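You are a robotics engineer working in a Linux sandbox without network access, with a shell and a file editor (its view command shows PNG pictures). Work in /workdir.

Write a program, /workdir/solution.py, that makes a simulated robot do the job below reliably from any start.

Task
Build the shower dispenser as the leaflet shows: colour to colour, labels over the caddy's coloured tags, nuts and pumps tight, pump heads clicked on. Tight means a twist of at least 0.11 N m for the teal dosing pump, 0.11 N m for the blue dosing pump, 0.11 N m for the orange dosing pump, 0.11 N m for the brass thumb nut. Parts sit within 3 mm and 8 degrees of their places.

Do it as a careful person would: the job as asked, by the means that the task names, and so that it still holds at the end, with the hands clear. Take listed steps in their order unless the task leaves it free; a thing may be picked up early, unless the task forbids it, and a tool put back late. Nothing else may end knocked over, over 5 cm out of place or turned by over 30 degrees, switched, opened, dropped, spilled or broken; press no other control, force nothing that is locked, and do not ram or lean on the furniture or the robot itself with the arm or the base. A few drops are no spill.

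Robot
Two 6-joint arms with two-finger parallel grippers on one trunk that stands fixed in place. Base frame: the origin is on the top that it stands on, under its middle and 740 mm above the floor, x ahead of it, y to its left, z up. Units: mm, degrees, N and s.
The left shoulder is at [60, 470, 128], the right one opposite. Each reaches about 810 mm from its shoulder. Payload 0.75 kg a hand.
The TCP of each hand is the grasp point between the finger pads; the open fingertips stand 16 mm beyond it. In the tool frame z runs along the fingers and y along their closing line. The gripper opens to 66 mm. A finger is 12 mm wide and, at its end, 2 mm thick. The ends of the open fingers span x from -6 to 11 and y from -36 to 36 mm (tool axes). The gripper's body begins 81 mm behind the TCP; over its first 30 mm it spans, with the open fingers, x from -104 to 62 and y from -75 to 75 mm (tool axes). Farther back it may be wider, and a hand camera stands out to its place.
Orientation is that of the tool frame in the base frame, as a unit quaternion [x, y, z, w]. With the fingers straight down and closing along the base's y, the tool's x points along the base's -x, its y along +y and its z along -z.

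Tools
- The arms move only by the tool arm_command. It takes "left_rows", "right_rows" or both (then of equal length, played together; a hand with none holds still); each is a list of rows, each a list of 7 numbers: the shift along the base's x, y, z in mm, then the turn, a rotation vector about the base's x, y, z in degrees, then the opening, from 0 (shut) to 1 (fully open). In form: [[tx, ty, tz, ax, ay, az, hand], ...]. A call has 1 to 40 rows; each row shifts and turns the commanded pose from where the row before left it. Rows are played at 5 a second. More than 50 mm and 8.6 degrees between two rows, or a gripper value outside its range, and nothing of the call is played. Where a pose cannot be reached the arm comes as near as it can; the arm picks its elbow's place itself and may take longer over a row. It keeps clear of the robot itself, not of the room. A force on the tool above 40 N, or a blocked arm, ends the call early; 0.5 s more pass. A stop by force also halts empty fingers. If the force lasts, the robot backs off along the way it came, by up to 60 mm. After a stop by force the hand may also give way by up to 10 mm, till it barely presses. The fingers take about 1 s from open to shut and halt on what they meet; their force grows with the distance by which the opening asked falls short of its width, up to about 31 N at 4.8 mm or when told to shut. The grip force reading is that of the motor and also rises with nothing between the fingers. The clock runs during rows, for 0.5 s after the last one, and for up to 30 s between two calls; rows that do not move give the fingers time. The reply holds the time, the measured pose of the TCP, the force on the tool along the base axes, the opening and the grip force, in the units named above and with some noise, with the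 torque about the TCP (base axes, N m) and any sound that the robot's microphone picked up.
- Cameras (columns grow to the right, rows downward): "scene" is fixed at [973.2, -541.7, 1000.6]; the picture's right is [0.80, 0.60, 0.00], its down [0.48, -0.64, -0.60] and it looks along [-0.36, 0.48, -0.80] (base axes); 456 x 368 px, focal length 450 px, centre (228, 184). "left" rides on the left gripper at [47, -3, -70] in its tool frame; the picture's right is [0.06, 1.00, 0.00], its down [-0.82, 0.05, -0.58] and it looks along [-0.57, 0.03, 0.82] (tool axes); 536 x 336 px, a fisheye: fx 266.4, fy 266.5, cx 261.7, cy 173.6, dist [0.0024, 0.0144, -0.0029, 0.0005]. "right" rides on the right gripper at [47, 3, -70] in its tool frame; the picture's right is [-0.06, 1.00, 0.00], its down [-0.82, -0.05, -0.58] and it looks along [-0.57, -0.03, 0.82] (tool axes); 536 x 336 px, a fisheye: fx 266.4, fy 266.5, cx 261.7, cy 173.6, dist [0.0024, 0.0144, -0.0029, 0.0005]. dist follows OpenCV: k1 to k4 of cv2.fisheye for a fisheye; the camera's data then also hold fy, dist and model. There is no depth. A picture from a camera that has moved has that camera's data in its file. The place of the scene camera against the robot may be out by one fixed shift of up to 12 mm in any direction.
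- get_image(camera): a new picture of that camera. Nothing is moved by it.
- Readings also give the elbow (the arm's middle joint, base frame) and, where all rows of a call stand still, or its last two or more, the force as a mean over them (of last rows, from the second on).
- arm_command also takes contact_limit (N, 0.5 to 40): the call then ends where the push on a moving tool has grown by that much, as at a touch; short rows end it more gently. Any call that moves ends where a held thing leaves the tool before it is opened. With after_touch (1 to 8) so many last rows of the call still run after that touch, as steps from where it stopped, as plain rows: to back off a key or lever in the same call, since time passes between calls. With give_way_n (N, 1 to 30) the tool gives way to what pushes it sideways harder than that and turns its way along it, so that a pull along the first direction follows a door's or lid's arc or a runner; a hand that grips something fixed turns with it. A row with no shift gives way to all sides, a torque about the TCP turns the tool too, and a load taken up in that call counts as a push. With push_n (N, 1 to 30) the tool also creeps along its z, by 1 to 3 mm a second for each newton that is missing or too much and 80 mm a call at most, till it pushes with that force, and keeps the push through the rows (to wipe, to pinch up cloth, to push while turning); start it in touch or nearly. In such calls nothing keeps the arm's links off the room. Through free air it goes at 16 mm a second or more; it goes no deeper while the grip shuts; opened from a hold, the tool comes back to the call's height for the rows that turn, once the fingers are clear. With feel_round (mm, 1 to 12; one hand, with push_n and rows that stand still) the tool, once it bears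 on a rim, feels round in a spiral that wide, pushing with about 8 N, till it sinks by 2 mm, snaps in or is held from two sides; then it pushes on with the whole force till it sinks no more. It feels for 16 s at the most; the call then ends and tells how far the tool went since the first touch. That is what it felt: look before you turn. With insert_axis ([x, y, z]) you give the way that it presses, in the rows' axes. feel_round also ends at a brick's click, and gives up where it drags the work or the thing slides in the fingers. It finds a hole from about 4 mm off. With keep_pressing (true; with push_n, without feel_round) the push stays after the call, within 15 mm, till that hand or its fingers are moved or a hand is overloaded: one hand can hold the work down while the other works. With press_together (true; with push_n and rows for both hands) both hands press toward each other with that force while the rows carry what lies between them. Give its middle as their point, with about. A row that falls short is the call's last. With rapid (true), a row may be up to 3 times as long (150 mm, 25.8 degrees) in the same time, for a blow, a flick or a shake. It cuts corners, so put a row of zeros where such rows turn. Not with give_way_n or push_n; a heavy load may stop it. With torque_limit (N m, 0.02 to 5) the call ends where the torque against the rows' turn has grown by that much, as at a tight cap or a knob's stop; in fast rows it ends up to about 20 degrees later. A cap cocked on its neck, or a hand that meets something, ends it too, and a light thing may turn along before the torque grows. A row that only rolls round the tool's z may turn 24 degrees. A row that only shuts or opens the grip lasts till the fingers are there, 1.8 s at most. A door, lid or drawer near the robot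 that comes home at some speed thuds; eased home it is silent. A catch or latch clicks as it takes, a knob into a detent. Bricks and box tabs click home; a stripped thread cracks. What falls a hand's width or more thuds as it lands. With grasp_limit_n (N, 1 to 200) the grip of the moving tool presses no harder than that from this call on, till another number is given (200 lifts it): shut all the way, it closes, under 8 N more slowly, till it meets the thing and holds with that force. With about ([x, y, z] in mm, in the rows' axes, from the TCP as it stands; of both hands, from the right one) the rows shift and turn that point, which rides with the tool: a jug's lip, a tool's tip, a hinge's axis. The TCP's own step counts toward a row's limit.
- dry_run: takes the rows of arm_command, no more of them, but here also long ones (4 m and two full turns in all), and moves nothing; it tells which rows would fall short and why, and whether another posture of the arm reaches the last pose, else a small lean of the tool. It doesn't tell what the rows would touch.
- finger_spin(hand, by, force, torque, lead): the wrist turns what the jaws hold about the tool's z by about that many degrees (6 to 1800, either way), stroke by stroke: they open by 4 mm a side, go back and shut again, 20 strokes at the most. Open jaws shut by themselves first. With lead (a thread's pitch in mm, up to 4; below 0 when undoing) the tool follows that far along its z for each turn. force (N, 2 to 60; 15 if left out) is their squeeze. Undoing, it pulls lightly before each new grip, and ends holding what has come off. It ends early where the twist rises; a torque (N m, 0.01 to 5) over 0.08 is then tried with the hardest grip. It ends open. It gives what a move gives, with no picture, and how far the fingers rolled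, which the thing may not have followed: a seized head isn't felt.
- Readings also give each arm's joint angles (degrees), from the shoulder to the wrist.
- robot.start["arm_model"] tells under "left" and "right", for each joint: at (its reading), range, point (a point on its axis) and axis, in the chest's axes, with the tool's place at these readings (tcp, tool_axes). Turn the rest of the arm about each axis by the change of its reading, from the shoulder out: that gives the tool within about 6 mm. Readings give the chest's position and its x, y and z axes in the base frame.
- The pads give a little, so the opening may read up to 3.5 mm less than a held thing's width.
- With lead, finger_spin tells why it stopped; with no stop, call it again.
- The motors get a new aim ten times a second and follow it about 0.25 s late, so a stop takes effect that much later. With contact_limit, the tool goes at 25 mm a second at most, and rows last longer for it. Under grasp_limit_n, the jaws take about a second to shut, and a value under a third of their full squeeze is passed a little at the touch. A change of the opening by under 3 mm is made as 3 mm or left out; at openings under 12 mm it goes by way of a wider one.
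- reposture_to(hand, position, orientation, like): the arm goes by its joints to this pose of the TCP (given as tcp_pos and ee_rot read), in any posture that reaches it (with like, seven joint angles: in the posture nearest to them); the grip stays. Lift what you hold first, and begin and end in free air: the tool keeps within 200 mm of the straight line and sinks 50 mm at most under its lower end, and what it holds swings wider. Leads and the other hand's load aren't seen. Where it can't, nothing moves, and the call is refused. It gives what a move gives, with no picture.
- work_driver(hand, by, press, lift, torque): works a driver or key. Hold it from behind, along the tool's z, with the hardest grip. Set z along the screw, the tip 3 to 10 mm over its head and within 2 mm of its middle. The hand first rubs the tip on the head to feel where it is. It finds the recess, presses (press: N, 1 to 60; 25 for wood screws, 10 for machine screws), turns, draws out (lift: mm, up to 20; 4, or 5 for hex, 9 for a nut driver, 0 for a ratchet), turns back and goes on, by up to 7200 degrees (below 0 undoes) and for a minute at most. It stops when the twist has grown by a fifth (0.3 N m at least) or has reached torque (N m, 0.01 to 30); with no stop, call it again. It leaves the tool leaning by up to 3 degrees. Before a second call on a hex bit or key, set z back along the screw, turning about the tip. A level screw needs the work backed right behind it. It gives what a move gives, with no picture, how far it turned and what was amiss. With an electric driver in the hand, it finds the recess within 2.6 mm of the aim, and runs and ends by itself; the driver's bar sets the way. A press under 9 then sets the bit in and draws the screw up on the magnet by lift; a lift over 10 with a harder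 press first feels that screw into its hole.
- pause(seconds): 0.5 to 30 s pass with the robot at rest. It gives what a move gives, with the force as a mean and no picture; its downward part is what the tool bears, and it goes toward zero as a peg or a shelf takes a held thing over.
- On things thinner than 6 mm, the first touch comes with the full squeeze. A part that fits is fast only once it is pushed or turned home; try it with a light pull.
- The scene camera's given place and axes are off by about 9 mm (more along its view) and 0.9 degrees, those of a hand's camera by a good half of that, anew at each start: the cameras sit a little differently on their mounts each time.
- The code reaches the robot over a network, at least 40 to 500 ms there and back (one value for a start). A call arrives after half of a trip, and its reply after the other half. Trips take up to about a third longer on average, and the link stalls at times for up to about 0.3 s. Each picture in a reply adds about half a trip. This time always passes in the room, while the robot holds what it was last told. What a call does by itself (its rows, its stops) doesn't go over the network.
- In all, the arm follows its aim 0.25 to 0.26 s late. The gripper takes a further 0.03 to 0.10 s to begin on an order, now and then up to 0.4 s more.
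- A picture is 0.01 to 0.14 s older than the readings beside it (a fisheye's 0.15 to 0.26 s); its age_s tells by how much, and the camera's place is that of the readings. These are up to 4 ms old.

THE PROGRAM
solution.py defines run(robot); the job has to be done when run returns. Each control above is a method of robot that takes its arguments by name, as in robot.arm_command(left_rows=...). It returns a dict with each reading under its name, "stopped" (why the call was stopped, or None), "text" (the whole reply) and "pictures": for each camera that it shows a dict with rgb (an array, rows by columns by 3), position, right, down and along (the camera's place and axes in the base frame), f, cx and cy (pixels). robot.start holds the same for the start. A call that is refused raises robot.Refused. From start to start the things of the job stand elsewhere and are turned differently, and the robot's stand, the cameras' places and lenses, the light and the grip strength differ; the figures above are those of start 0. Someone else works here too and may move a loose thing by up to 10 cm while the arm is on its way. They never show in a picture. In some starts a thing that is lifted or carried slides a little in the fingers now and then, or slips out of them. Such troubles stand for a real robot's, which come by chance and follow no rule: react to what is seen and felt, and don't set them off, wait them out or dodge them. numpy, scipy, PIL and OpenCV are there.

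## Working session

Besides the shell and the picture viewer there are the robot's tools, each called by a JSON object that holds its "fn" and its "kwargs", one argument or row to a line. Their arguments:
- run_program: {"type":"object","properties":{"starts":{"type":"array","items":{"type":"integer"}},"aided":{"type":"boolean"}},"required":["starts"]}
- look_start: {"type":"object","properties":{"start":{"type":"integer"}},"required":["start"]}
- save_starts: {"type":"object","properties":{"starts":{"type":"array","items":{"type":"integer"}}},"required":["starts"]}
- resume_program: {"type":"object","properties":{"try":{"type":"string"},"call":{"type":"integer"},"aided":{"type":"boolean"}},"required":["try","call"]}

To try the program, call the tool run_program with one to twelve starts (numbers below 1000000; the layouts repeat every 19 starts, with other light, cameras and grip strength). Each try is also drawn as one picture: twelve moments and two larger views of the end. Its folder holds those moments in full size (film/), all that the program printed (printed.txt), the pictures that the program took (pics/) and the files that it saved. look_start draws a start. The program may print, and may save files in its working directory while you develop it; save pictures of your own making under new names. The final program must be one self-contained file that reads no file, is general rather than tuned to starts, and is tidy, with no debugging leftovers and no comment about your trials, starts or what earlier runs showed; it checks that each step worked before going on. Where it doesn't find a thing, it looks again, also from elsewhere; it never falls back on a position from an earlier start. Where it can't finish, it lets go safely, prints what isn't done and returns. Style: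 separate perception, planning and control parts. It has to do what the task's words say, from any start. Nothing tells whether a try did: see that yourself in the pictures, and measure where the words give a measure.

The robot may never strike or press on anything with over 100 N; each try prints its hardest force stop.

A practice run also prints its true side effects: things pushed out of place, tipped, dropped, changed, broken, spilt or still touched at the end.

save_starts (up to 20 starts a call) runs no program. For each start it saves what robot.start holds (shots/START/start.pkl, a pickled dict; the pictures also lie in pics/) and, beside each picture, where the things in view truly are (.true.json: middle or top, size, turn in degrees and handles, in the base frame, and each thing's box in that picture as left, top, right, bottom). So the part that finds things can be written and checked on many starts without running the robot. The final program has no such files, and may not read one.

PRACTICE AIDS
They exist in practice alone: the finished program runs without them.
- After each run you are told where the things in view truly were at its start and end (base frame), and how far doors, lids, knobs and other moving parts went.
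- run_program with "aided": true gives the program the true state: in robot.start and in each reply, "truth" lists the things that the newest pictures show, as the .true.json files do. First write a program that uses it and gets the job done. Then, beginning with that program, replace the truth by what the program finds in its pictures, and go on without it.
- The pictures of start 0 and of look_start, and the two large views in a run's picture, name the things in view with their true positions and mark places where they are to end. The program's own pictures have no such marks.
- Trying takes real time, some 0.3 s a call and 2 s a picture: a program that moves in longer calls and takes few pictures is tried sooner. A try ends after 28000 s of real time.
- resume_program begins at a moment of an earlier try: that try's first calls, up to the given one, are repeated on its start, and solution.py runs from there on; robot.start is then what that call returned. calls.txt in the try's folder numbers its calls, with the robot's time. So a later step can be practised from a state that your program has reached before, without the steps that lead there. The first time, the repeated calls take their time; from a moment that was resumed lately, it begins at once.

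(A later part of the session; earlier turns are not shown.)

View /tmp/a.png

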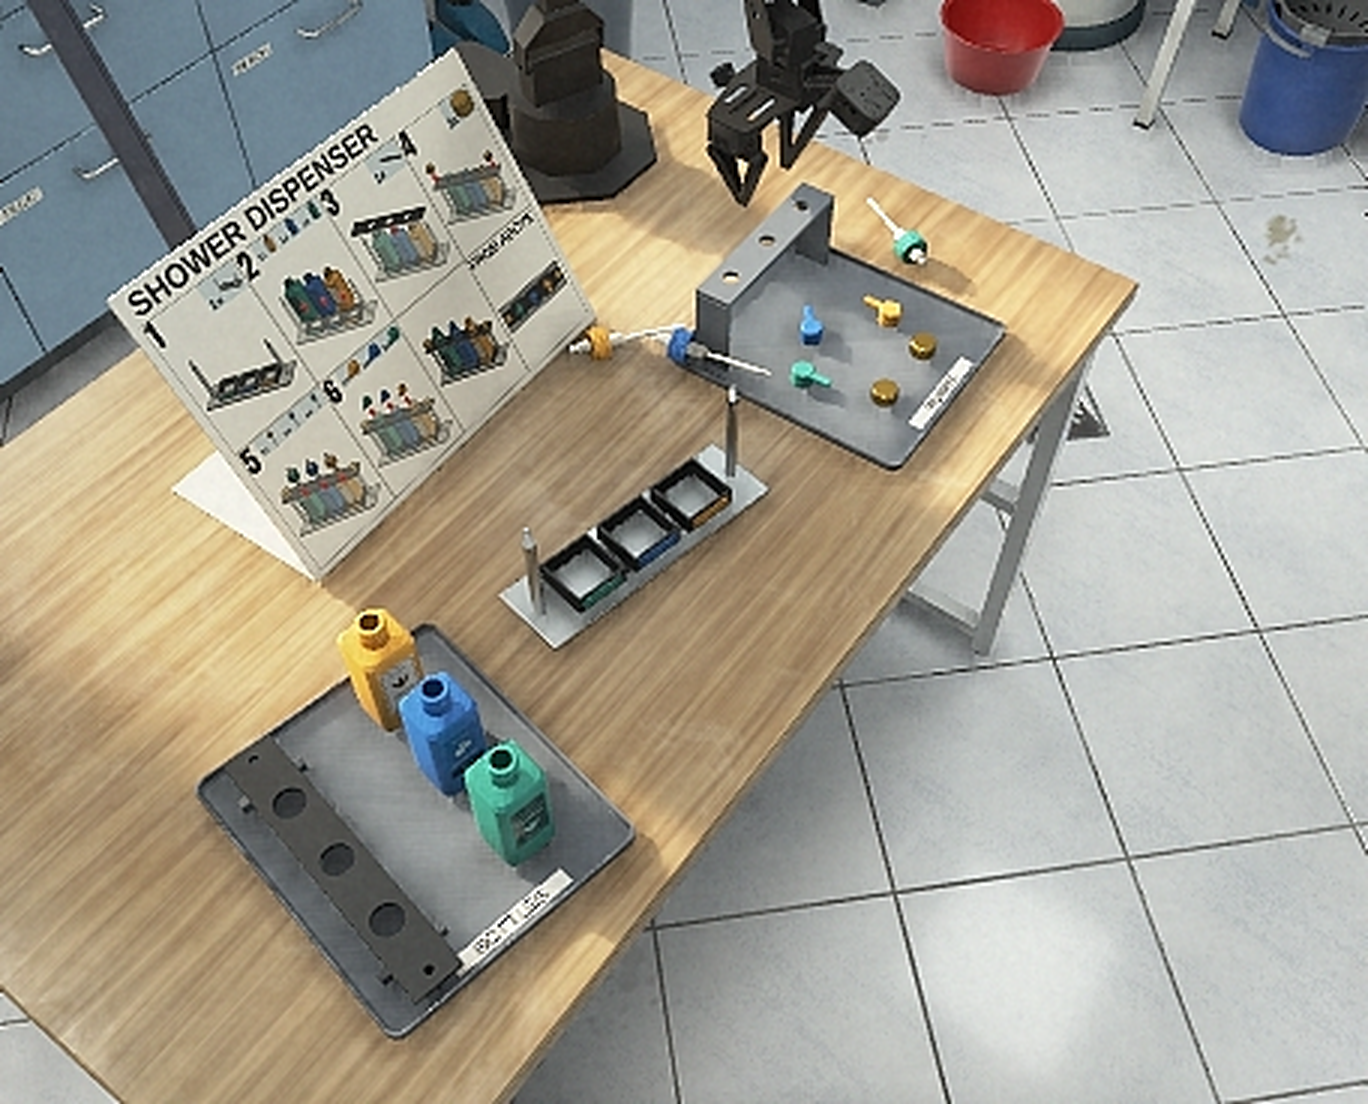

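View /tmp/b.png

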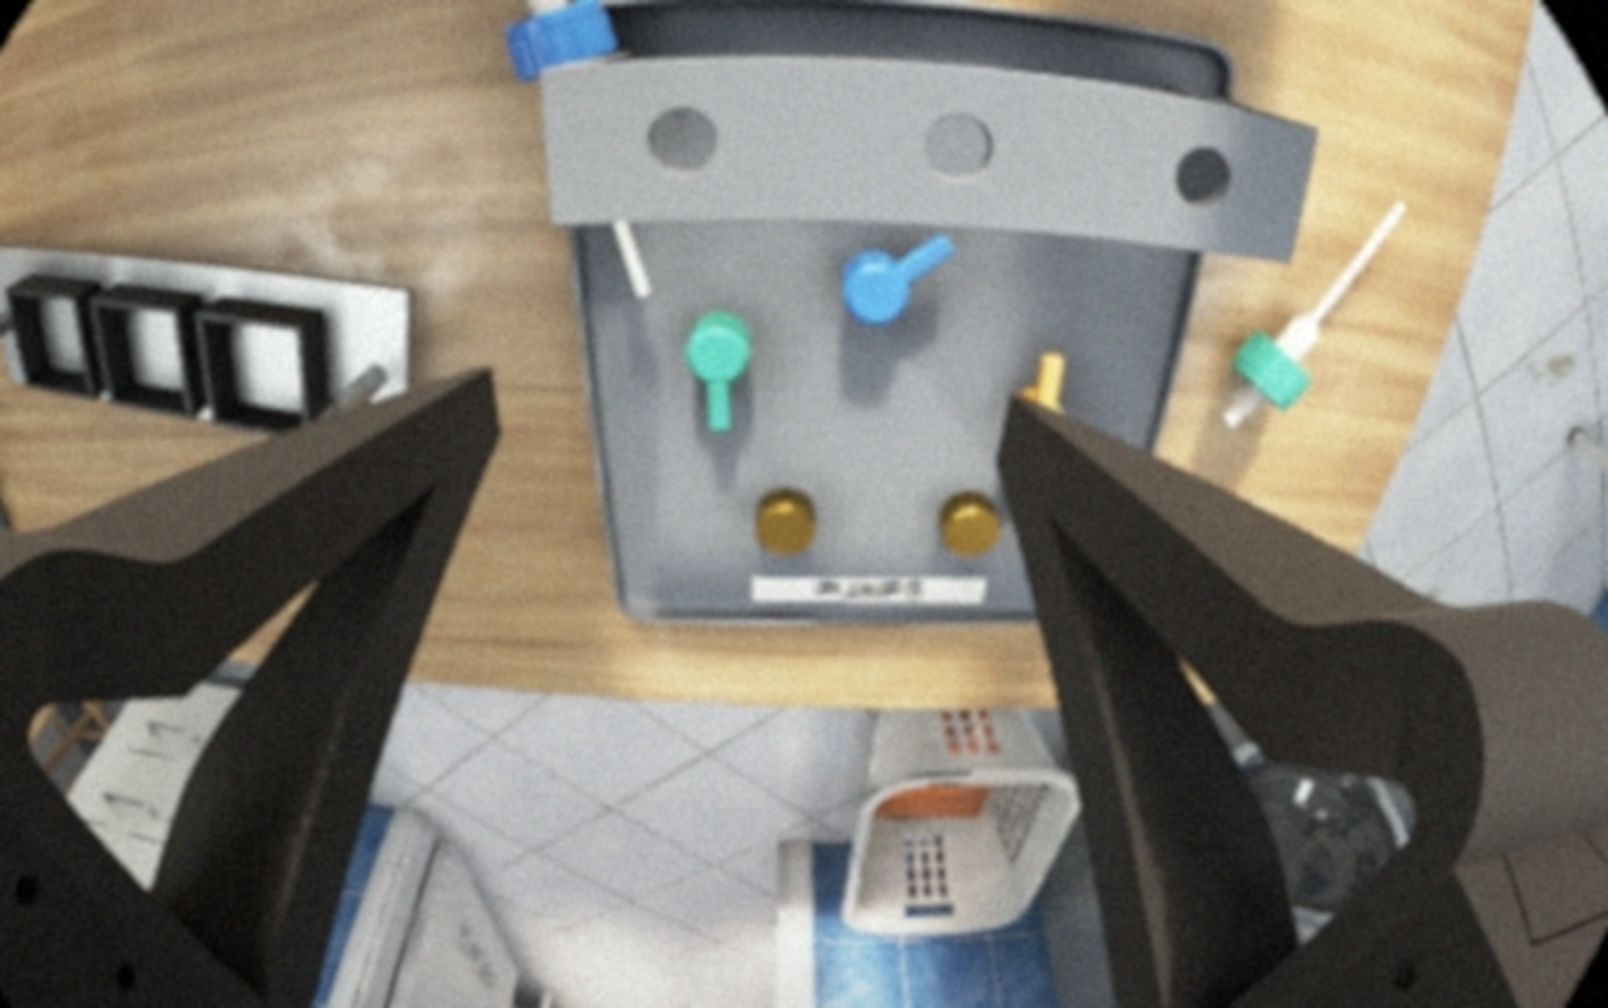

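```bash
cd /workdir; python3 -c "
from PIL import Image, ImageDraw
for k,(a,b) in enumerate([(0,9),(9,19)]):
    W=Image.new('RGB',(456*4,368*3))
    for i in range(a,b):
        im=Image.open(f'shots/{i}/pics/000_scene.png').convert('RGB'); ImageDraw.Draw(im).text((5,5),str(i),fill='red'); j=i-a; W.paste(im,((j%4)*456,(j//4)*368))
    W.save(f'/tmp/m{k}.png')
import json
for i in range(19):
    t=json.load(open(f'shots/{i}/pics/000_scene.true.json'))['things']
    print('---',i)
    for x in t: print('  ',x['name'],x['centre'],x['size'],x['yaw'],x['tilt'],{k:v for k,v in x.items() if k not in ('name','centre','size','yaw','tilt','box','foot_top_z')})
"
```

```text
--- 0
   dispenser caddy [489.0, 51.0, 64.0] [266.0, 80.0, 128.0] 79.0 0 {}
   teal pump bottle [588.0, -236.0, 65.0] [48.0, 48.0, 122.0] 80.0 0 {}
   blue pump bottle [507.0, -221.0, 65.0] [48.0, 48.0, 122.0] 80.0 0 {}
   orange pump bottle [427.0, -206.0, 65.0] [48.0, 48.0, 122.0] 80.0 0 {}
   locking bar [497.0, -341.0, 19.0] [262.0, 44.0, 6.0] 170.0 0 {}
   teal dosing pump [459.0, 558.0, 15.0] [32.0, 32.0, 125.0] 58.0 88 {}
   teal pump head [508.0, 314.0, 13.0] [23.0, 44.0, 18.0] 92.0 0 {}
   blue dosing pump [414.0, 271.0, 25.0] [32.0, 32.0, 125.0] 87.0 86 {}
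   blue pump head [464.0, 378.0, 13.0] [23.0, 44.0, 18.0] -140.0 0 {}
   orange dosing pump [324.0, 250.0, 15.0] [32.0, 32.0, 125.0] 55.0 88 {}
   orange pump head [513.0, 441.0, 13.0] [23.0, 44.0, 18.0] -89.0 0 {}
   brass thumb nut [577.0, 342.0, 12.0] [26.0, 26.0, 16.0] 92.0 0 {}
   brass thumb nut [574.0, 422.0, 12.0] [26.0, 26.0, 16.0] 92.0 0 {}
   pump parts tray [501.0, 380.0, 49.0] [240.0, 270.0, 97.0] 92.0 0 {}
   dispenser leaflet [180.0, 50.0, 133.0] [420.0, 193.0, 265.0] 92.0 0 {}
   pump bottle tray [510.0, -273.0, 8.0] [240.0, 280.0, 16.0] 80.0 0 {}
--- 1
   dispenser caddy [488.0, 8.0, 64.0] [266.0, 80.0, 128.0] 77.0 0 {}
   teal pump bottle [591.0, -323.0, 65.0] [48.0, 48.0, 122.0] 73.0 0 {}
   blue pump bottle [513.0, -299.0, 65.0] [48.0, 48.0, 122.0] 73.0 0 {}
   orange pump bottle [434.0, -275.0, 65.0] [48.0, 48.0, 122.0] 73.0 0 {}
   locking bar [489.0, -418.0, 19.0] [262.0, 44.0, 6.0] 163.0 0 {}
   teal dosing pump [311.0, 346.0, 15.0] [32.0, 32.0, 125.0] 96.0 88 {}
   teal pump head [515.0, 254.0, 13.0] [23.0, 44.0, 18.0] 90.0 0 {}
   blue dosing pump [339.0, 365.0, 15.0] [32.0, 32.0, 125.0] -83.0 88 {}
   blue pump head [520.0, 336.0, 13.0] [23.0, 44.0, 18.0] -31.0 0 {}
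   orange dosing pump [352.0, 194.0, 15.0] [32.0, 32.0, 125.0] -20.0 89 {}
   orange pump head [485.0, 421.0, 13.0] [23.0, 44.0, 18.0] 150.0 0 {}
   brass thumb nut [585.0, 280.0, 12.0] [26.0, 26.0, 16.0] 90.0 0 {}
   brass thumb nut [585.0, 360.0, 12.0] [26.0, 26.0, 16.0] 90.0 0 {}
   dispenser leaflet [160.0, 3.0, 133.0] [420.0, 193.0, 265.0] 91.0 0 {}
   pump parts tray [510.0, 320.0, 49.0] [240.0, 270.0, 97.0] 90.0 0 {}
   pump bottle tray [509.0, -351.0, 8.0] [240.0, 280.0, 16.0] 73.0 0 {}
--- 2
   dispenser caddy [490.0, -34.0, 64.0] [266.0, 80.0, 128.0] 84.0 0 {}
   teal pump bottle [591.0, -297.0, 65.0] [48.0, 48.0, 122.0] 84.0 0 {}
   blue pump bottle [502.0, -294.0, 65.0] [48.0, 48.0, 122.0] 101.0 0 {}
   orange pump bottle [428.0, -280.0, 65.0] [48.0, 48.0, 122.0] 84.0 0 {}
   locking bar [509.0, -409.0, 19.0] [262.0, 44.0, 6.0] 174.0 0 {}
   teal dosing pump [641.0, 376.0, 16.0] [32.0, 32.0, 125.0] 66.0 90 {}
   teal pump head [505.0, 252.0, 13.0] [23.0, 44.0, 18.0] 85.0 0 {}
   blue dosing pump [496.0, 158.0, 15.0] [32.0, 32.0, 125.0] -89.0 88 {}
   blue pump head [510.0, 317.0, 13.0] [23.0, 44.0, 18.0] 85.0 0 {}
   orange dosing pump [376.0, 305.0, 19.0] [32.0, 32.0, 125.0] -168.0 88 {}
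   orange pump head [480.0, 415.0, 13.0] [23.0, 44.0, 18.0] 165.0 0 {}
   brass thumb nut [576.0, 272.0, 12.0] [26.0, 26.0, 16.0] 85.0 0 {}
   brass thumb nut [583.0, 351.0, 12.0] [26.0, 26.0, 16.0] 85.0 0 {}
   pump parts tray [505.0, 318.0, 49.0] [240.0, 270.0, 97.0] 85.0 0 {}
   dispenser leaflet [218.0, 31.0, 133.0] [420.0, 193.0, 265.0] 96.0 0 {}
   pump bottle tray [516.0, -340.0, 8.0] [240.0, 280.0, 16.0] 84.0 0 {}
--- 3
   dispenser caddy [480.0, -17.0, 64.0] [266.0, 80.0, 128.0] 90.0 0 {}
   teal pump bottle [590.0, -295.0, 65.0] [48.0, 48.0, 122.0] 93.0 0 {}
   blue pump bottle [508.0, -300.0, 65.0] [48.0, 48.0, 122.0] 93.0 0 {}
   orange pump bottle [426.0, -305.0, 65.0] [48.0, 48.0, 122.0] 93.0 0 {}
   locking bar [527.0, -419.0, 19.0] [262.0, 44.0, 6.0] -177.0 0 {}
   teal dosing pump [398.0, 454.0, 15.0] [32.0, 32.0, 125.0] -8.0 88 {}
   teal pump head [515.0, 254.0, 13.0] [23.0, 44.0, 18.0] 90.0 0 {}
   blue dosing pump [344.0, 399.0, 15.0] [32.0, 32.0, 125.0] 7.0 89 {}
   blue pump head [535.0, 308.0, 13.0] [23.0, 44.0, 18.0] -40.0 0 {}
   orange dosing pump [351.0, 336.0, 15.0] [32.0, 32.0, 125.0] -35.0 88 {}
   orange pump head [517.0, 379.0, 13.0] [23.0, 44.0, 18.0] 126.0 0 {}
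   brass thumb nut [585.0, 280.0, 12.0] [26.0, 26.0, 16.0] 90.0 0 {}
   brass thumb nut [585.0, 360.0, 12.0] [26.0, 26.0, 16.0] 90.0 0 {}
   pump parts tray [510.0, 320.0, 49.0] [240.0, 270.0, 97.0] 90.0 0 {}
   dispenser leaflet [181.0, 31.0, 133.0] [420.0, 193.0, 265.0] 84.0 0 {}
   pump bottle tray [523.0, -349.0, 8.0] [240.0, 280.0, 16.0] 93.0 0 {}
--- 4
   dispenser caddy [485.0, 0.0, 64.0] [266.0, 80.0, 128.0] 90.0 0 {}
   teal pump bottle [580.0, -270.0, 65.0] [48.0, 48.0, 122.0] 90.0 0 {}
   blue pump bottle [498.0, -301.0, 65.0] [48.0, 48.0, 122.0] 169.0 0 {}
   orange pump bottle [416.0, -270.0, 65.0] [48.0, 48.0, 122.0] 90.0 0 {}
   locking bar [510.0, -390.0, 19.0] [262.0, 44.0, 6.0] 180.0 0 {}
   teal dosing pump [692.0, 209.0, 13.0] [32.0, 32.0, 125.0] 57.0 85 {}
   teal pump head [515.0, 254.0, 13.0] [23.0, 44.0, 18.0] 90.0 0 {}
   blue dosing pump [641.0, 310.0, 19.0] [32.0, 32.0, 125.0] 133.0 88 {}
   blue pump head [463.0, 353.0, 13.0] [23.0, 44.0, 18.0] -12.0 0 {}
   orange dosing pump [553.0, 196.0, 15.0] [32.0, 32.0, 125.0] -134.0 88 {}
   orange pump head [515.0, 386.0, 13.0] [23.0, 44.0, 18.0] 90.0 0 {}
   brass thumb nut [585.0, 280.0, 12.0] [26.0, 26.0, 16.0] 90.0 0 {}
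   brass thumb nut [585.0, 360.0, 12.0] [26.0, 26.0, 16.0] 90.0 0 {}
   dispenser leaflet [180.0, 0.0, 133.0] [420.0, 193.0, 265.0] 90.0 0 {}
   pump parts tray [510.0, 320.0, 49.0] [240.0, 270.0, 97.0] 90.0 0 {}
   pump bottle tray [510.0, -320.0, 8.0] [240.0, 280.0, 16.0] 90.0 0 {}
--- 5
   dispenser caddy [489.0, -8.0, 64.0] [266.0, 80.0, 128.0] 99.0 0 {}
   teal pump bottle [600.0, -311.0, 65.0] [48.0, 48.0, 122.0] 93.0 0 {}
   blue pump bottle [503.0, -314.0, 65.0] [48.0, 48.0, 122.0] -174.0 0 {}
   orange pump bottle [437.0, -319.0, 65.0] [48.0, 48.0, 122.0] 93.0 0 {}
   locking bar [537.0, -434.0, 19.0] [262.0, 44.0, 6.0] -177.0 0 {}
   teal dosing pump [560.0, 438.0, 19.0] [32.0, 32.0, 125.0] 79.0 88 {}
   teal pump head [484.0, 258.0, 13.0] [23.0, 44.0, 18.0] 75.0 0 {}
   blue dosing pump [370.0, 410.0, 19.0] [32.0, 32.0, 125.0] -162.0 88 {}
   blue pump head [455.0, 337.0, 13.0] [23.0, 44.0, 18.0] -48.0 0 {}
   orange dosing pump [584.0, 215.0, 20.0] [32.0, 32.0, 125.0] 151.0 77 {}
   orange pump head [498.0, 418.0, 13.0] [23.0, 44.0, 18.0] 166.0 0 {}
   brass thumb nut [558.0, 264.0, 12.0] [26.0, 26.0, 16.0] 75.0 0 {}
   brass thumb nut [579.0, 342.0, 12.0] [26.0, 26.0, 16.0] 75.0 0 {}
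   dispenser leaflet [204.0, 15.0, 133.0] [420.0, 193.0, 265.0] 89.0 0 {}
   pump parts tray [496.0, 323.0, 49.0] [240.0, 270.0, 97.0] 75.0 0 {}
   pump bottle tray [533.0, -364.0, 8.0] [240.0, 280.0, 16.0] 93.0 0 {}
--- 6
   dispenser caddy [462.0, -5.0, 64.0] [266.0, 80.0, 128.0] 104.0 0 {}
   teal pump bottle [565.0, -292.0, 65.0] [48.0, 48.0, 122.0] 107.0 0 {}
   blue pump bottle [499.0, -313.0, 65.0] [48.0, 48.0, 122.0] 25.0 0 {}
   orange pump bottle [408.0, -339.0, 65.0] [48.0, 48.0, 122.0] 107.0 0 {}
   locking bar [533.0, -427.0, 19.0] [262.0, 44.0, 6.0] -163.0 0 {}
   teal dosing pump [332.0, 174.0, 15.0] [32.0, 32.0, 125.0] 108.0 88 {}
   teal pump head [515.0, 254.0, 13.0] [23.0, 44.0, 18.0] 90.0 0 {}
   blue dosing pump [499.0, 475.0, 15.0] [32.0, 32.0, 125.0] -174.0 88 {}
   blue pump head [501.0, 314.0, 13.0] [23.0, 44.0, 18.0] 143.0 0 {}
   orange dosing pump [459.0, 143.0, 15.0] [32.0, 32.0, 125.0] 1.0 88 {}
   orange pump head [536.0, 411.0, 13.0] [23.0, 44.0, 18.0] 90.0 0 {}
   brass thumb nut [585.0, 280.0, 12.0] [26.0, 26.0, 16.0] 90.0 0 {}
   brass thumb nut [585.0, 360.0, 12.0] [26.0, 26.0, 16.0] 90.0 0 {}
   dispenser leaflet [171.0, -22.0, 133.0] [420.0, 193.0, 265.0] 87.0 0 {}
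   pump parts tray [510.0, 320.0, 49.0] [240.0, 270.0, 97.0] 90.0 0 {}
--- 7
   dispenser caddy [461.0, -1.0, 64.0] [266.0, 80.0, 128.0] 107.0 0 {}
   teal pump bottle [611.0, -281.0, 65.0] [48.0, 48.0, 122.0] 84.0 0 {}
   blue pump bottle [555.0, -337.0, 65.0] [48.0, 48.0, 122.0] -94.0 0 {}
   orange pump bottle [448.0, -265.0, 65.0] [48.0, 48.0, 122.0] 84.0 0 {}
   locking bar [529.0, -394.0, 19.0] [262.0, 44.0, 6.0] 174.0 0 {}
   teal dosing pump [412.0, 458.0, 19.0] [32.0, 32.0, 125.0] -171.0 95 {}
   teal pump head [520.0, 256.0, 13.0] [23.0, 44.0, 18.0] 83.0 0 {}
   blue dosing pump [400.0, 201.0, 15.0] [32.0, 32.0, 125.0] 165.0 88 {}
   blue pump head [489.0, 346.0, 13.0] [23.0, 44.0, 18.0] -82.0 0 {}
   orange dosing pump [593.0, 415.0, 19.0] [32.0, 32.0, 125.0] 146.0 88 {}
   orange pump head [534.0, 388.0, 13.0] [23.0, 44.0, 18.0] 85.0 0 {}
   brass thumb nut [593.0, 274.0, 12.0] [26.0, 26.0, 16.0] 83.0 0 {}
   brass thumb nut [602.0, 353.0, 12.0] [26.0, 26.0, 16.0] 83.0 0 {}
   dispenser leaflet [209.0, 46.0, 133.0] [420.0, 193.0, 265.0] 94.0 0 {}
   pump parts tray [523.0, 322.0, 49.0] [240.0, 270.0, 97.0] 83.0 0 {}
   pump bottle tray [536.0, -324.0, 8.0] [240.0, 280.0, 16.0] 84.0 0 {}
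--- 8
   dispenser caddy [449.0, -5.0, 64.0] [266.0, 80.0, 128.0] 77.0 0 {}
   teal pump bottle [612.0, -295.0, 65.0] [48.0, 48.0, 122.0] 82.0 0 {}
   blue pump bottle [531.0, -284.0, 65.0] [48.0, 48.0, 122.0] 82.0 0 {}
   orange pump bottle [450.0, -272.0, 65.0] [48.0, 48.0, 122.0] 82.0 0 {}
   locking bar [526.0, -404.0, 19.0] [262.0, 44.0, 6.0] 172.0 0 {}
   teal dosing pump [684.0, 80.0, 15.0] [32.0, 32.0, 125.0] 77.0 88 {}
   teal pump head [530.0, 260.0, 13.0] [23.0, 44.0, 18.0] 92.0 0 {}
   blue dosing pump [653.0, 395.0, 19.0] [32.0, 32.0, 125.0] -25.0 88 {}
   blue pump head [474.0, 358.0, 13.0] [23.0, 44.0, 18.0] -18.0 0 {}
   orange dosing pump [538.0, 449.0, 15.0] [32.0, 32.0, 125.0] 44.0 88 {}
   orange pump head [525.0, 392.0, 13.0] [23.0, 44.0, 18.0] 92.0 0 {}
   brass thumb nut [598.0, 288.0, 12.0] [26.0, 26.0, 16.0] 92.0 0 {}
   brass thumb nut [596.0, 368.0, 12.0] [26.0, 26.0, 16.0] 92.0 0 {}
   dispenser leaflet [191.0, -53.0, 133.0] [420.0, 193.0, 265.0] 97.0 0 {}
   pump parts tray [522.0, 326.0, 49.0] [240.0, 270.0, 97.0] 92.0 0 {}
--- 9
   dispenser caddy [472.0, 27.0, 64.0] [266.0, 80.0, 128.0] 66.0 0 {}
   teal pump bottle [598.0, -250.0, 65.0] [48.0, 48.0, 122.0] 97.0 0 {}
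   blue pump bottle [506.0, -293.0, 65.0] [48.0, 48.0, 122.0] 5.0 0 {}
   orange pump bottle [435.0, -269.0, 65.0] [48.0, 48.0, 122.0] 97.0 0 {}
   locking bar [543.0, -377.0, 19.0] [262.0, 44.0, 6.0] -173.0 0 {}
   teal dosing pump [616.0, 328.0, 19.0] [32.0, 32.0, 125.0] 175.0 88 {}
   teal pump head [527.0, 295.0, 13.0] [23.0, 44.0, 18.0] 93.0 0 {}
   blue dosing pump [631.0, 483.0, 15.0] [32.0, 32.0, 125.0] -110.0 88 {}
   blue pump head [532.0, 389.0, 13.0] [23.0, 44.0, 18.0] -15.0 0 {}
   orange dosing pump [677.0, 398.0, 15.0] [32.0, 32.0, 125.0] 169.0 90 {}
   orange pump head [488.0, 448.0, 13.0] [23.0, 44.0, 18.0] 41.0 0 {}
   brass thumb nut [596.0, 324.0, 12.0] [26.0, 26.0, 16.0] 93.0 0 {}
   brass thumb nut [592.0, 404.0, 12.0] [26.0, 26.0, 16.0] 93.0 0 {}
   dispenser leaflet [183.0, 100.0, 133.0] [420.0, 193.0, 265.0] 96.0 0 {}
   pump parts tray [519.0, 361.0, 49.0] [240.0, 270.0, 97.0] 93.0 0 {}
   pump bottle tray [535.0, -308.0, 8.0] [240.0, 280.0, 16.0] 97.0 0 {}
--- 10
   dispenser caddy [491.0, -3.0, 64.0] [266.0, 80.0, 128.0] 92.0 0 {}
   teal pump bottle [585.0, -282.0, 65.0] [48.0, 48.0, 122.0] 80.0 0 {}
   blue pump bottle [502.0, -325.0, 65.0] [48.0, 48.0, 122.0] 173.0 0 {}
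   orange pump bottle [423.0, -254.0, 65.0] [48.0, 48.0, 122.0] 80.0 0 {}
   locking bar [495.0, -388.0, 19.0] [262.0, 44.0, 6.0] 170.0 0 {}
   teal dosing pump [355.0, 325.0, 15.0] [32.0, 32.0, 125.0] 22.0 88 {}
   teal pump head [505.0, 259.0, 13.0] [23.0, 44.0, 18.0] 92.0 0 {}
   blue dosing pump [404.0, 170.0, 15.0] [32.0, 32.0, 125.0] -90.0 88 {}
   blue pump head [502.0, 324.0, 13.0] [23.0, 44.0, 18.0] 92.0 0 {}
   orange dosing pump [303.0, 175.0, 15.0] [32.0, 32.0, 125.0] 149.0 88 {}
   orange pump head [467.0, 396.0, 13.0] [23.0, 44.0, 18.0] 102.0 0 {}
   brass thumb nut [574.0, 287.0, 12.0] [26.0, 26.0, 16.0] 92.0 0 {}
   brass thumb nut [571.0, 367.0, 12.0] [26.0, 26.0, 16.0] 92.0 0 {}
   dispenser leaflet [179.0, -7.0, 133.0] [420.0, 193.0, 265.0] 92.0 0 {}
   pump parts tray [497.0, 324.0, 49.0] [240.0, 270.0, 97.0] 92.0 0 {}
   pump bottle tray [507.0, -319.0, 8.0] [240.0, 280.0, 16.0] 80.0 0 {}
--- 11
   dispenser caddy [462.0, -5.0, 64.0] [266.0, 80.0, 128.0] 78.0 0 {}
   teal pump bottle [576.0, -303.0, 65.0] [48.0, 48.0, 122.0] 90.0 0 {}
   blue pump bottle [494.0, -303.0, 65.0] [48.0, 48.0, 122.0] 90.0 0 {}
   orange pump bottle [412.0, -303.0, 65.0] [48.0, 48.0, 122.0] 90.0 0 {}
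   locking bar [505.0, -423.0, 19.0] [262.0, 44.0, 6.0] 180.0 0 {}
   teal dosing pump [403.0, 255.0, 19.0] [32.0, 32.0, 125.0] -22.0 88 {}
   teal pump head [515.0, 254.0, 13.0] [23.0, 44.0, 18.0] 90.0 0 {}
   blue dosing pump [653.0, 148.0, 15.0] [32.0, 32.0, 125.0] 145.0 88 {}
   blue pump head [478.0, 314.0, 13.0] [23.0, 44.0, 18.0] -173.0 0 {}
   orange dosing pump [587.0, 417.0, 19.0] [32.0, 32.0, 125.0] 52.0 88 {}
   orange pump head [508.0, 402.0, 13.0] [23.0, 44.0, 18.0] 39.0 0 {}
   brass thumb nut [585.0, 280.0, 12.0] [26.0, 26.0, 16.0] 90.0 0 {}
   brass thumb nut [585.0, 360.0, 12.0] [26.0, 26.0, 16.0] 90.0 0 {}
   dispenser leaflet [182.0, 7.0, 133.0] [420.0, 193.0, 265.0] 94.0 0 {}
   pump parts tray [510.0, 320.0, 49.0] [240.0, 270.0, 97.0] 90.0 0 {}
   pump bottle tray [505.0, -353.0, 8.0] [240.0, 280.0, 16.0] 90.0 0 {}
--- 12
   dispenser caddy [485.0, -50.0, 64.0] [266.0, 80.0, 128.0] 90.0 0 {}
   teal pump bottle [580.0, -320.0, 65.0] [48.0, 48.0, 122.0] 90.0 0 {}
   blue pump bottle [501.0, -340.0, 65.0] [48.0, 48.0, 122.0] 12.0 0 {}
   orange pump bottle [416.0, -320.0, 65.0] [48.0, 48.0, 122.0] 90.0 0 {}
   locking bar [510.0, -440.0, 19.0] [262.0, 44.0, 6.0] 180.0 0 {}
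   teal dosing pump [589.0, 384.0, 18.0] [32.0, 32.0, 125.0] 6.0 87 {}
   teal pump head [515.0, 204.0, 13.0] [23.0, 44.0, 18.0] 90.0 0 {}
   blue dosing pump [704.0, 101.0, 5.0] [32.0, 32.0, 125.0] -1.0 67 {}
   blue pump head [520.0, 260.0, 13.0] [23.0, 44.0, 18.0] -28.0 0 {}
   orange dosing pump [370.0, 329.0, 15.0] [32.0, 32.0, 125.0] -32.0 88 {}
   orange pump head [515.0, 336.0, 13.0] [23.0, 44.0, 18.0] 90.0 0 {}
   brass thumb nut [585.0, 230.0, 12.0] [26.0, 26.0, 16.0] 90.0 0 {}
   brass thumb nut [585.0, 310.0, 12.0] [26.0, 26.0, 16.0] 90.0 0 {}
   dispenser leaflet [180.0, -50.0, 133.0] [420.0, 193.0, 265.0] 90.0 0 {}
   pump parts tray [510.0, 270.0, 49.0] [240.0, 270.0, 97.0] 90.0 0 {}
   pump bottle tray [510.0, -370.0, 8.0] [240.0, 280.0, 16.0] 90.0 0 {}
--- 13
   dispenser caddy [466.0, -15.0, 64.0] [266.0, 80.0, 128.0] 96.0 0 {}
   teal pump bottle [574.0, -321.0, 65.0] [48.0, 48.0, 122.0] 77.0 0 {}
   blue pump bottle [493.0, -323.0, 65.0] [48.0, 48.0, 122.0] 76.0 0 {}
   orange pump bottle [414.0, -285.0, 65.0] [48.0, 48.0, 122.0] 77.0 0 {}
   locking bar [479.0, -423.0, 19.0] [262.0, 44.0, 6.0] 167.0 0 {}
   teal dosing pump [505.0, 449.0, 15.0] [32.0, 32.0, 125.0] -88.0 88 {}
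   teal pump head [536.0, 257.0, 13.0] [23.0, 44.0, 18.0] 96.0 0 {}
   blue dosing pump [666.0, 218.0, 15.0] [32.0, 32.0, 125.0] 126.0 88 {}
   blue pump head [516.0, 307.0, 13.0] [23.0, 44.0, 18.0] -122.0 0 {}
   orange dosing pump [342.0, 380.0, 15.0] [32.0, 32.0, 125.0] 86.0 88 {}
   orange pump head [524.0, 388.0, 13.0] [23.0, 44.0, 18.0] 97.0 0 {}
   brass thumb nut [603.0, 290.0, 12.0] [26.0, 26.0, 16.0] 96.0 0 {}
   brass thumb nut [596.0, 369.0, 12.0] [26.0, 26.0, 16.0] 96.0 0 {}
   dispenser leaflet [186.0, -43.0, 133.0] [420.0, 193.0, 265.0] 82.0 0 {}
   pump parts tray [525.0, 322.0, 49.0] [240.0, 270.0, 97.0] 96.0 0 {}
   pump bottle tray [495.0, -354.0, 8.0] [240.0, 280.0, 16.0] 77.0 0 {}
--- 14
   dispenser caddy [457.0, -40.0, 64.0] [266.0, 80.0, 128.0] 89.0 0 {}
   teal pump bottle [591.0, -278.0, 65.0] [48.0, 48.0, 122.0] 98.0 0 {}
   blue pump bottle [510.0, -290.0, 65.0] [48.0, 48.0, 122.0] 98.0 0 {}
   orange pump bottle [429.0, -301.0, 65.0] [48.0, 48.0, 122.0] 98.0 0 {}
   locking bar [538.0, -407.0, 19.0] [262.0, 44.0, 6.0] -172.0 0 {}
   teal dosing pump [421.0, 134.0, 15.0] [32.0, 32.0, 125.0] 172.0 88 {}
   teal pump head [514.0, 245.0, 13.0] [23.0, 44.0, 18.0] 88.0 0 {}
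   blue dosing pump [340.0, 228.0, 19.0] [32.0, 32.0, 125.0] 178.0 75 {}
   blue pump head [516.0, 311.0, 13.0] [23.0, 44.0, 18.0] 88.0 0 {}
   orange dosing pump [339.0, 141.0, 15.0] [32.0, 32.0, 125.0] -38.0 88 {}
   orange pump head [518.0, 377.0, 13.0] [23.0, 44.0, 18.0] 88.0 0 {}
   brass thumb nut [585.0, 269.0, 12.0] [26.0, 26.0, 16.0] 88.0 0 {}
   brass thumb nut [587.0, 349.0, 12.0] [26.0, 26.0, 16.0] 88.0 0 {}
   dispenser leaflet [173.0, 0.0, 133.0] [420.0, 193.0, 265.0] 88.0 0 {}
   pump parts tray [511.0, 311.0, 49.0] [240.0, 270.0, 97.0] 88.0 0 {}
   pump bottle tray [529.0, -338.0, 8.0] [240.0, 280.0, 16.0] 98.0 0 {}
--- 15
   dispenser caddy [462.0, 9.0, 64.0] [266.0, 80.0, 128.0] 96.0 0 {}
   teal pump bottle [603.0, -302.0, 65.0] [48.0, 48.0, 122.0] 92.0 0 {}
   blue pump bottle [521.0, -305.0, 65.0] [48.0, 48.0, 122.0] 92.0 0 {}
   orange pump bottle [439.0, -307.0, 65.0] [48.0, 48.0, 122.0] 92.0 0 {}
   locking bar [537.0, -424.0, 19.0] [262.0, 44.0, 6.0] -178.0 0 {}
   teal dosing pump [458.0, 434.0, 15.0] [32.0, 32.0, 125.0] -99.0 88 {}
   teal pump head [517.0, 251.0, 13.0] [23.0, 44.0, 18.0] 92.0 0 {}
   blue dosing pump [373.0, 343.0, 15.0] [32.0, 32.0, 125.0] 24.0 88 {}
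   blue pump head [514.0, 317.0, 13.0] [23.0, 44.0, 18.0] 92.0 0 {}
   orange dosing pump [677.0, 321.0, 15.0] [32.0, 32.0, 125.0] 171.0 90 {}
   orange pump head [526.0, 398.0, 13.0] [23.0, 44.0, 18.0] -67.0 0 {}
   brass thumb nut [585.0, 280.0, 12.0] [26.0, 26.0, 16.0] 92.0 0 {}
   brass thumb nut [583.0, 360.0, 12.0] [26.0, 26.0, 16.0] 92.0 0 {}
   dispenser leaflet [189.0, 14.0, 133.0] [420.0, 193.0, 265.0] 95.0 0 {}
   pump parts tray [509.0, 317.0, 49.0] [240.0, 270.0, 97.0] 92.0 0 {}
   pump bottle tray [534.0, -354.0, 8.0] [240.0, 280.0, 16.0] 92.0 0 {}
--- 16
   dispenser caddy [459.0, -40.0, 64.0] [266.0, 80.0, 128.0] 102.0 0 {}
   teal pump bottle [583.0, -309.0, 65.0] [48.0, 48.0, 122.0] 83.0 0 {}
   blue pump bottle [502.0, -299.0, 65.0] [48.0, 48.0, 122.0] 83.0 0 {}
   orange pump bottle [421.0, -290.0, 65.0] [48.0, 48.0, 122.0] 83.0 0 {}
   locking bar [500.0, -420.0, 19.0] [262.0, 44.0, 6.0] 173.0 0 {}
   teal dosing pump [601.0, 461.0, 15.0] [32.0, 32.0, 125.0] 9.0 88 {}
   teal pump head [502.0, 264.0, 13.0] [23.0, 44.0, 18.0] 94.0 0 {}
   blue dosing pump [435.0, 173.0, 15.0] [32.0, 32.0, 125.0] -90.0 88 {}
   blue pump head [497.0, 330.0, 13.0] [23.0, 44.0, 18.0] 94.0 0 {}
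   orange dosing pump [578.0, 216.0, 15.0] [32.0, 32.0, 125.0] -41.0 88 {}
   orange pump head [444.0, 420.0, 13.0] [23.0, 44.0, 18.0] 142.0 0 {}
   brass thumb nut [570.0, 295.0, 12.0] [26.0, 26.0, 16.0] 94.0 0 {}
   brass thumb nut [564.0, 375.0, 12.0] [26.0, 26.0, 16.0] 94.0 0 {}
   dispenser leaflet [184.0, 52.0, 133.0] [420.0, 193.0, 265.0] 88.0 0 {}
   pump parts tray [492.0, 330.0, 49.0] [240.0, 270.0, 97.0] 94.0 0 {}
   pump bottle tray [508.0, -350.0, 8.0] [240.0, 280.0, 16.0] 83.0 0 {}
--- 17
   dispenser caddy [436.0, -6.0, 64.0] [266.0, 80.0, 128.0] 86.0 0 {}
   teal pump bottle [586.0, -321.0, 65.0] [48.0, 48.0, 122.0] 74.0 0 {}
   blue pump bottle [492.0, -314.0, 65.0] [48.0, 48.0, 122.0] 97.0 0 {}
   orange pump bottle [429.0, -275.0, 65.0] [48.0, 48.0, 122.0] 74.0 0 {}
   locking bar [485.0, -417.0, 19.0] [262.0, 44.0, 6.0] 164.0 0 {}
   teal dosing pump [338.0, 351.0, 15.0] [32.0, 32.0, 125.0] 101.0 88 {}
   teal pump head [527.0, 258.0, 13.0] [23.0, 44.0, 18.0] 91.0 0 {}
   blue dosing pump [443.0, 457.0, 15.0] [32.0, 32.0, 125.0] -91.0 89 {}
   blue pump head [518.0, 343.0, 13.0] [23.0, 44.0, 18.0] -35.0 0 {}
   orange dosing pump [609.0, 210.0, 19.0] [32.0, 32.0, 125.0] -131.0 88 {}
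   orange pump head [505.0, 426.0, 13.0] [23.0, 44.0, 18.0] 171.0 0 {}
   brass thumb nut [596.0, 286.0, 12.0] [26.0, 26.0, 16.0] 91.0 0 {}
   brass thumb nut [594.0, 366.0, 12.0] [26.0, 26.0, 16.0] 91.0 0 {}
   pump parts tray [520.0, 324.0, 49.0] [240.0, 270.0, 97.0] 91.0 0 {}
   dispenser leaflet [198.0, -28.0, 133.0] [420.0, 193.0, 265.0] 96.0 0 {}
   pump bottle tray [505.0, -350.0, 8.0] [240.0, 280.0, 16.0] 74.0 0 {}
--- 18
   dispenser caddy [467.0, -14.0, 64.0] [266.0, 80.0, 128.0] 98.0 0 {}
   teal pump bottle [577.0, -258.0, 65.0] [48.0, 48.0, 122.0] 96.0 0 {}
   blue pump bottle [512.0, -311.0, 65.0] [48.0, 48.0, 122.0] -25.0 0 {}
   orange pump bottle [414.0, -275.0, 65.0] [48.0, 48.0, 122.0] 96.0 0 {}
   locking bar [520.0, -384.0, 19.0] [262.0, 44.0, 6.0] -174.0 0 {}
   teal dosing pump [354.0, 324.0, 15.0] [32.0, 32.0, 125.0] 5.0 89 {}
   teal pump head [538.0, 248.0, 13.0] [23.0, 44.0, 18.0] 89.0 0 {}
   blue dosing pump [663.0, 285.0, 19.0] [32.0, 32.0, 125.0] 58.0 88 {}
   blue pump head [490.0, 294.0, 13.0] [23.0, 44.0, 18.0] 172.0 0 {}
   orange dosing pump [433.0, 133.0, 15.0] [32.0, 32.0, 125.0] 93.0 88 {}
   orange pump head [541.0, 380.0, 13.0] [23.0, 44.0, 18.0] 89.0 0 {}
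   brass thumb nut [608.0, 272.0, 12.0] [26.0, 26.0, 16.0] 89.0 0 {}
   brass thumb nut [610.0, 352.0, 12.0] [26.0, 26.0, 16.0] 89.0 0 {}
   dispenser leaflet [182.0, -23.0, 133.0] [420.0, 193.0, 265.0] 90.0 0 {}
   pump bottle tray [513.0, -315.0, 8.0] [240.0, 280.0, 16.0] 96.0 0 {}
```

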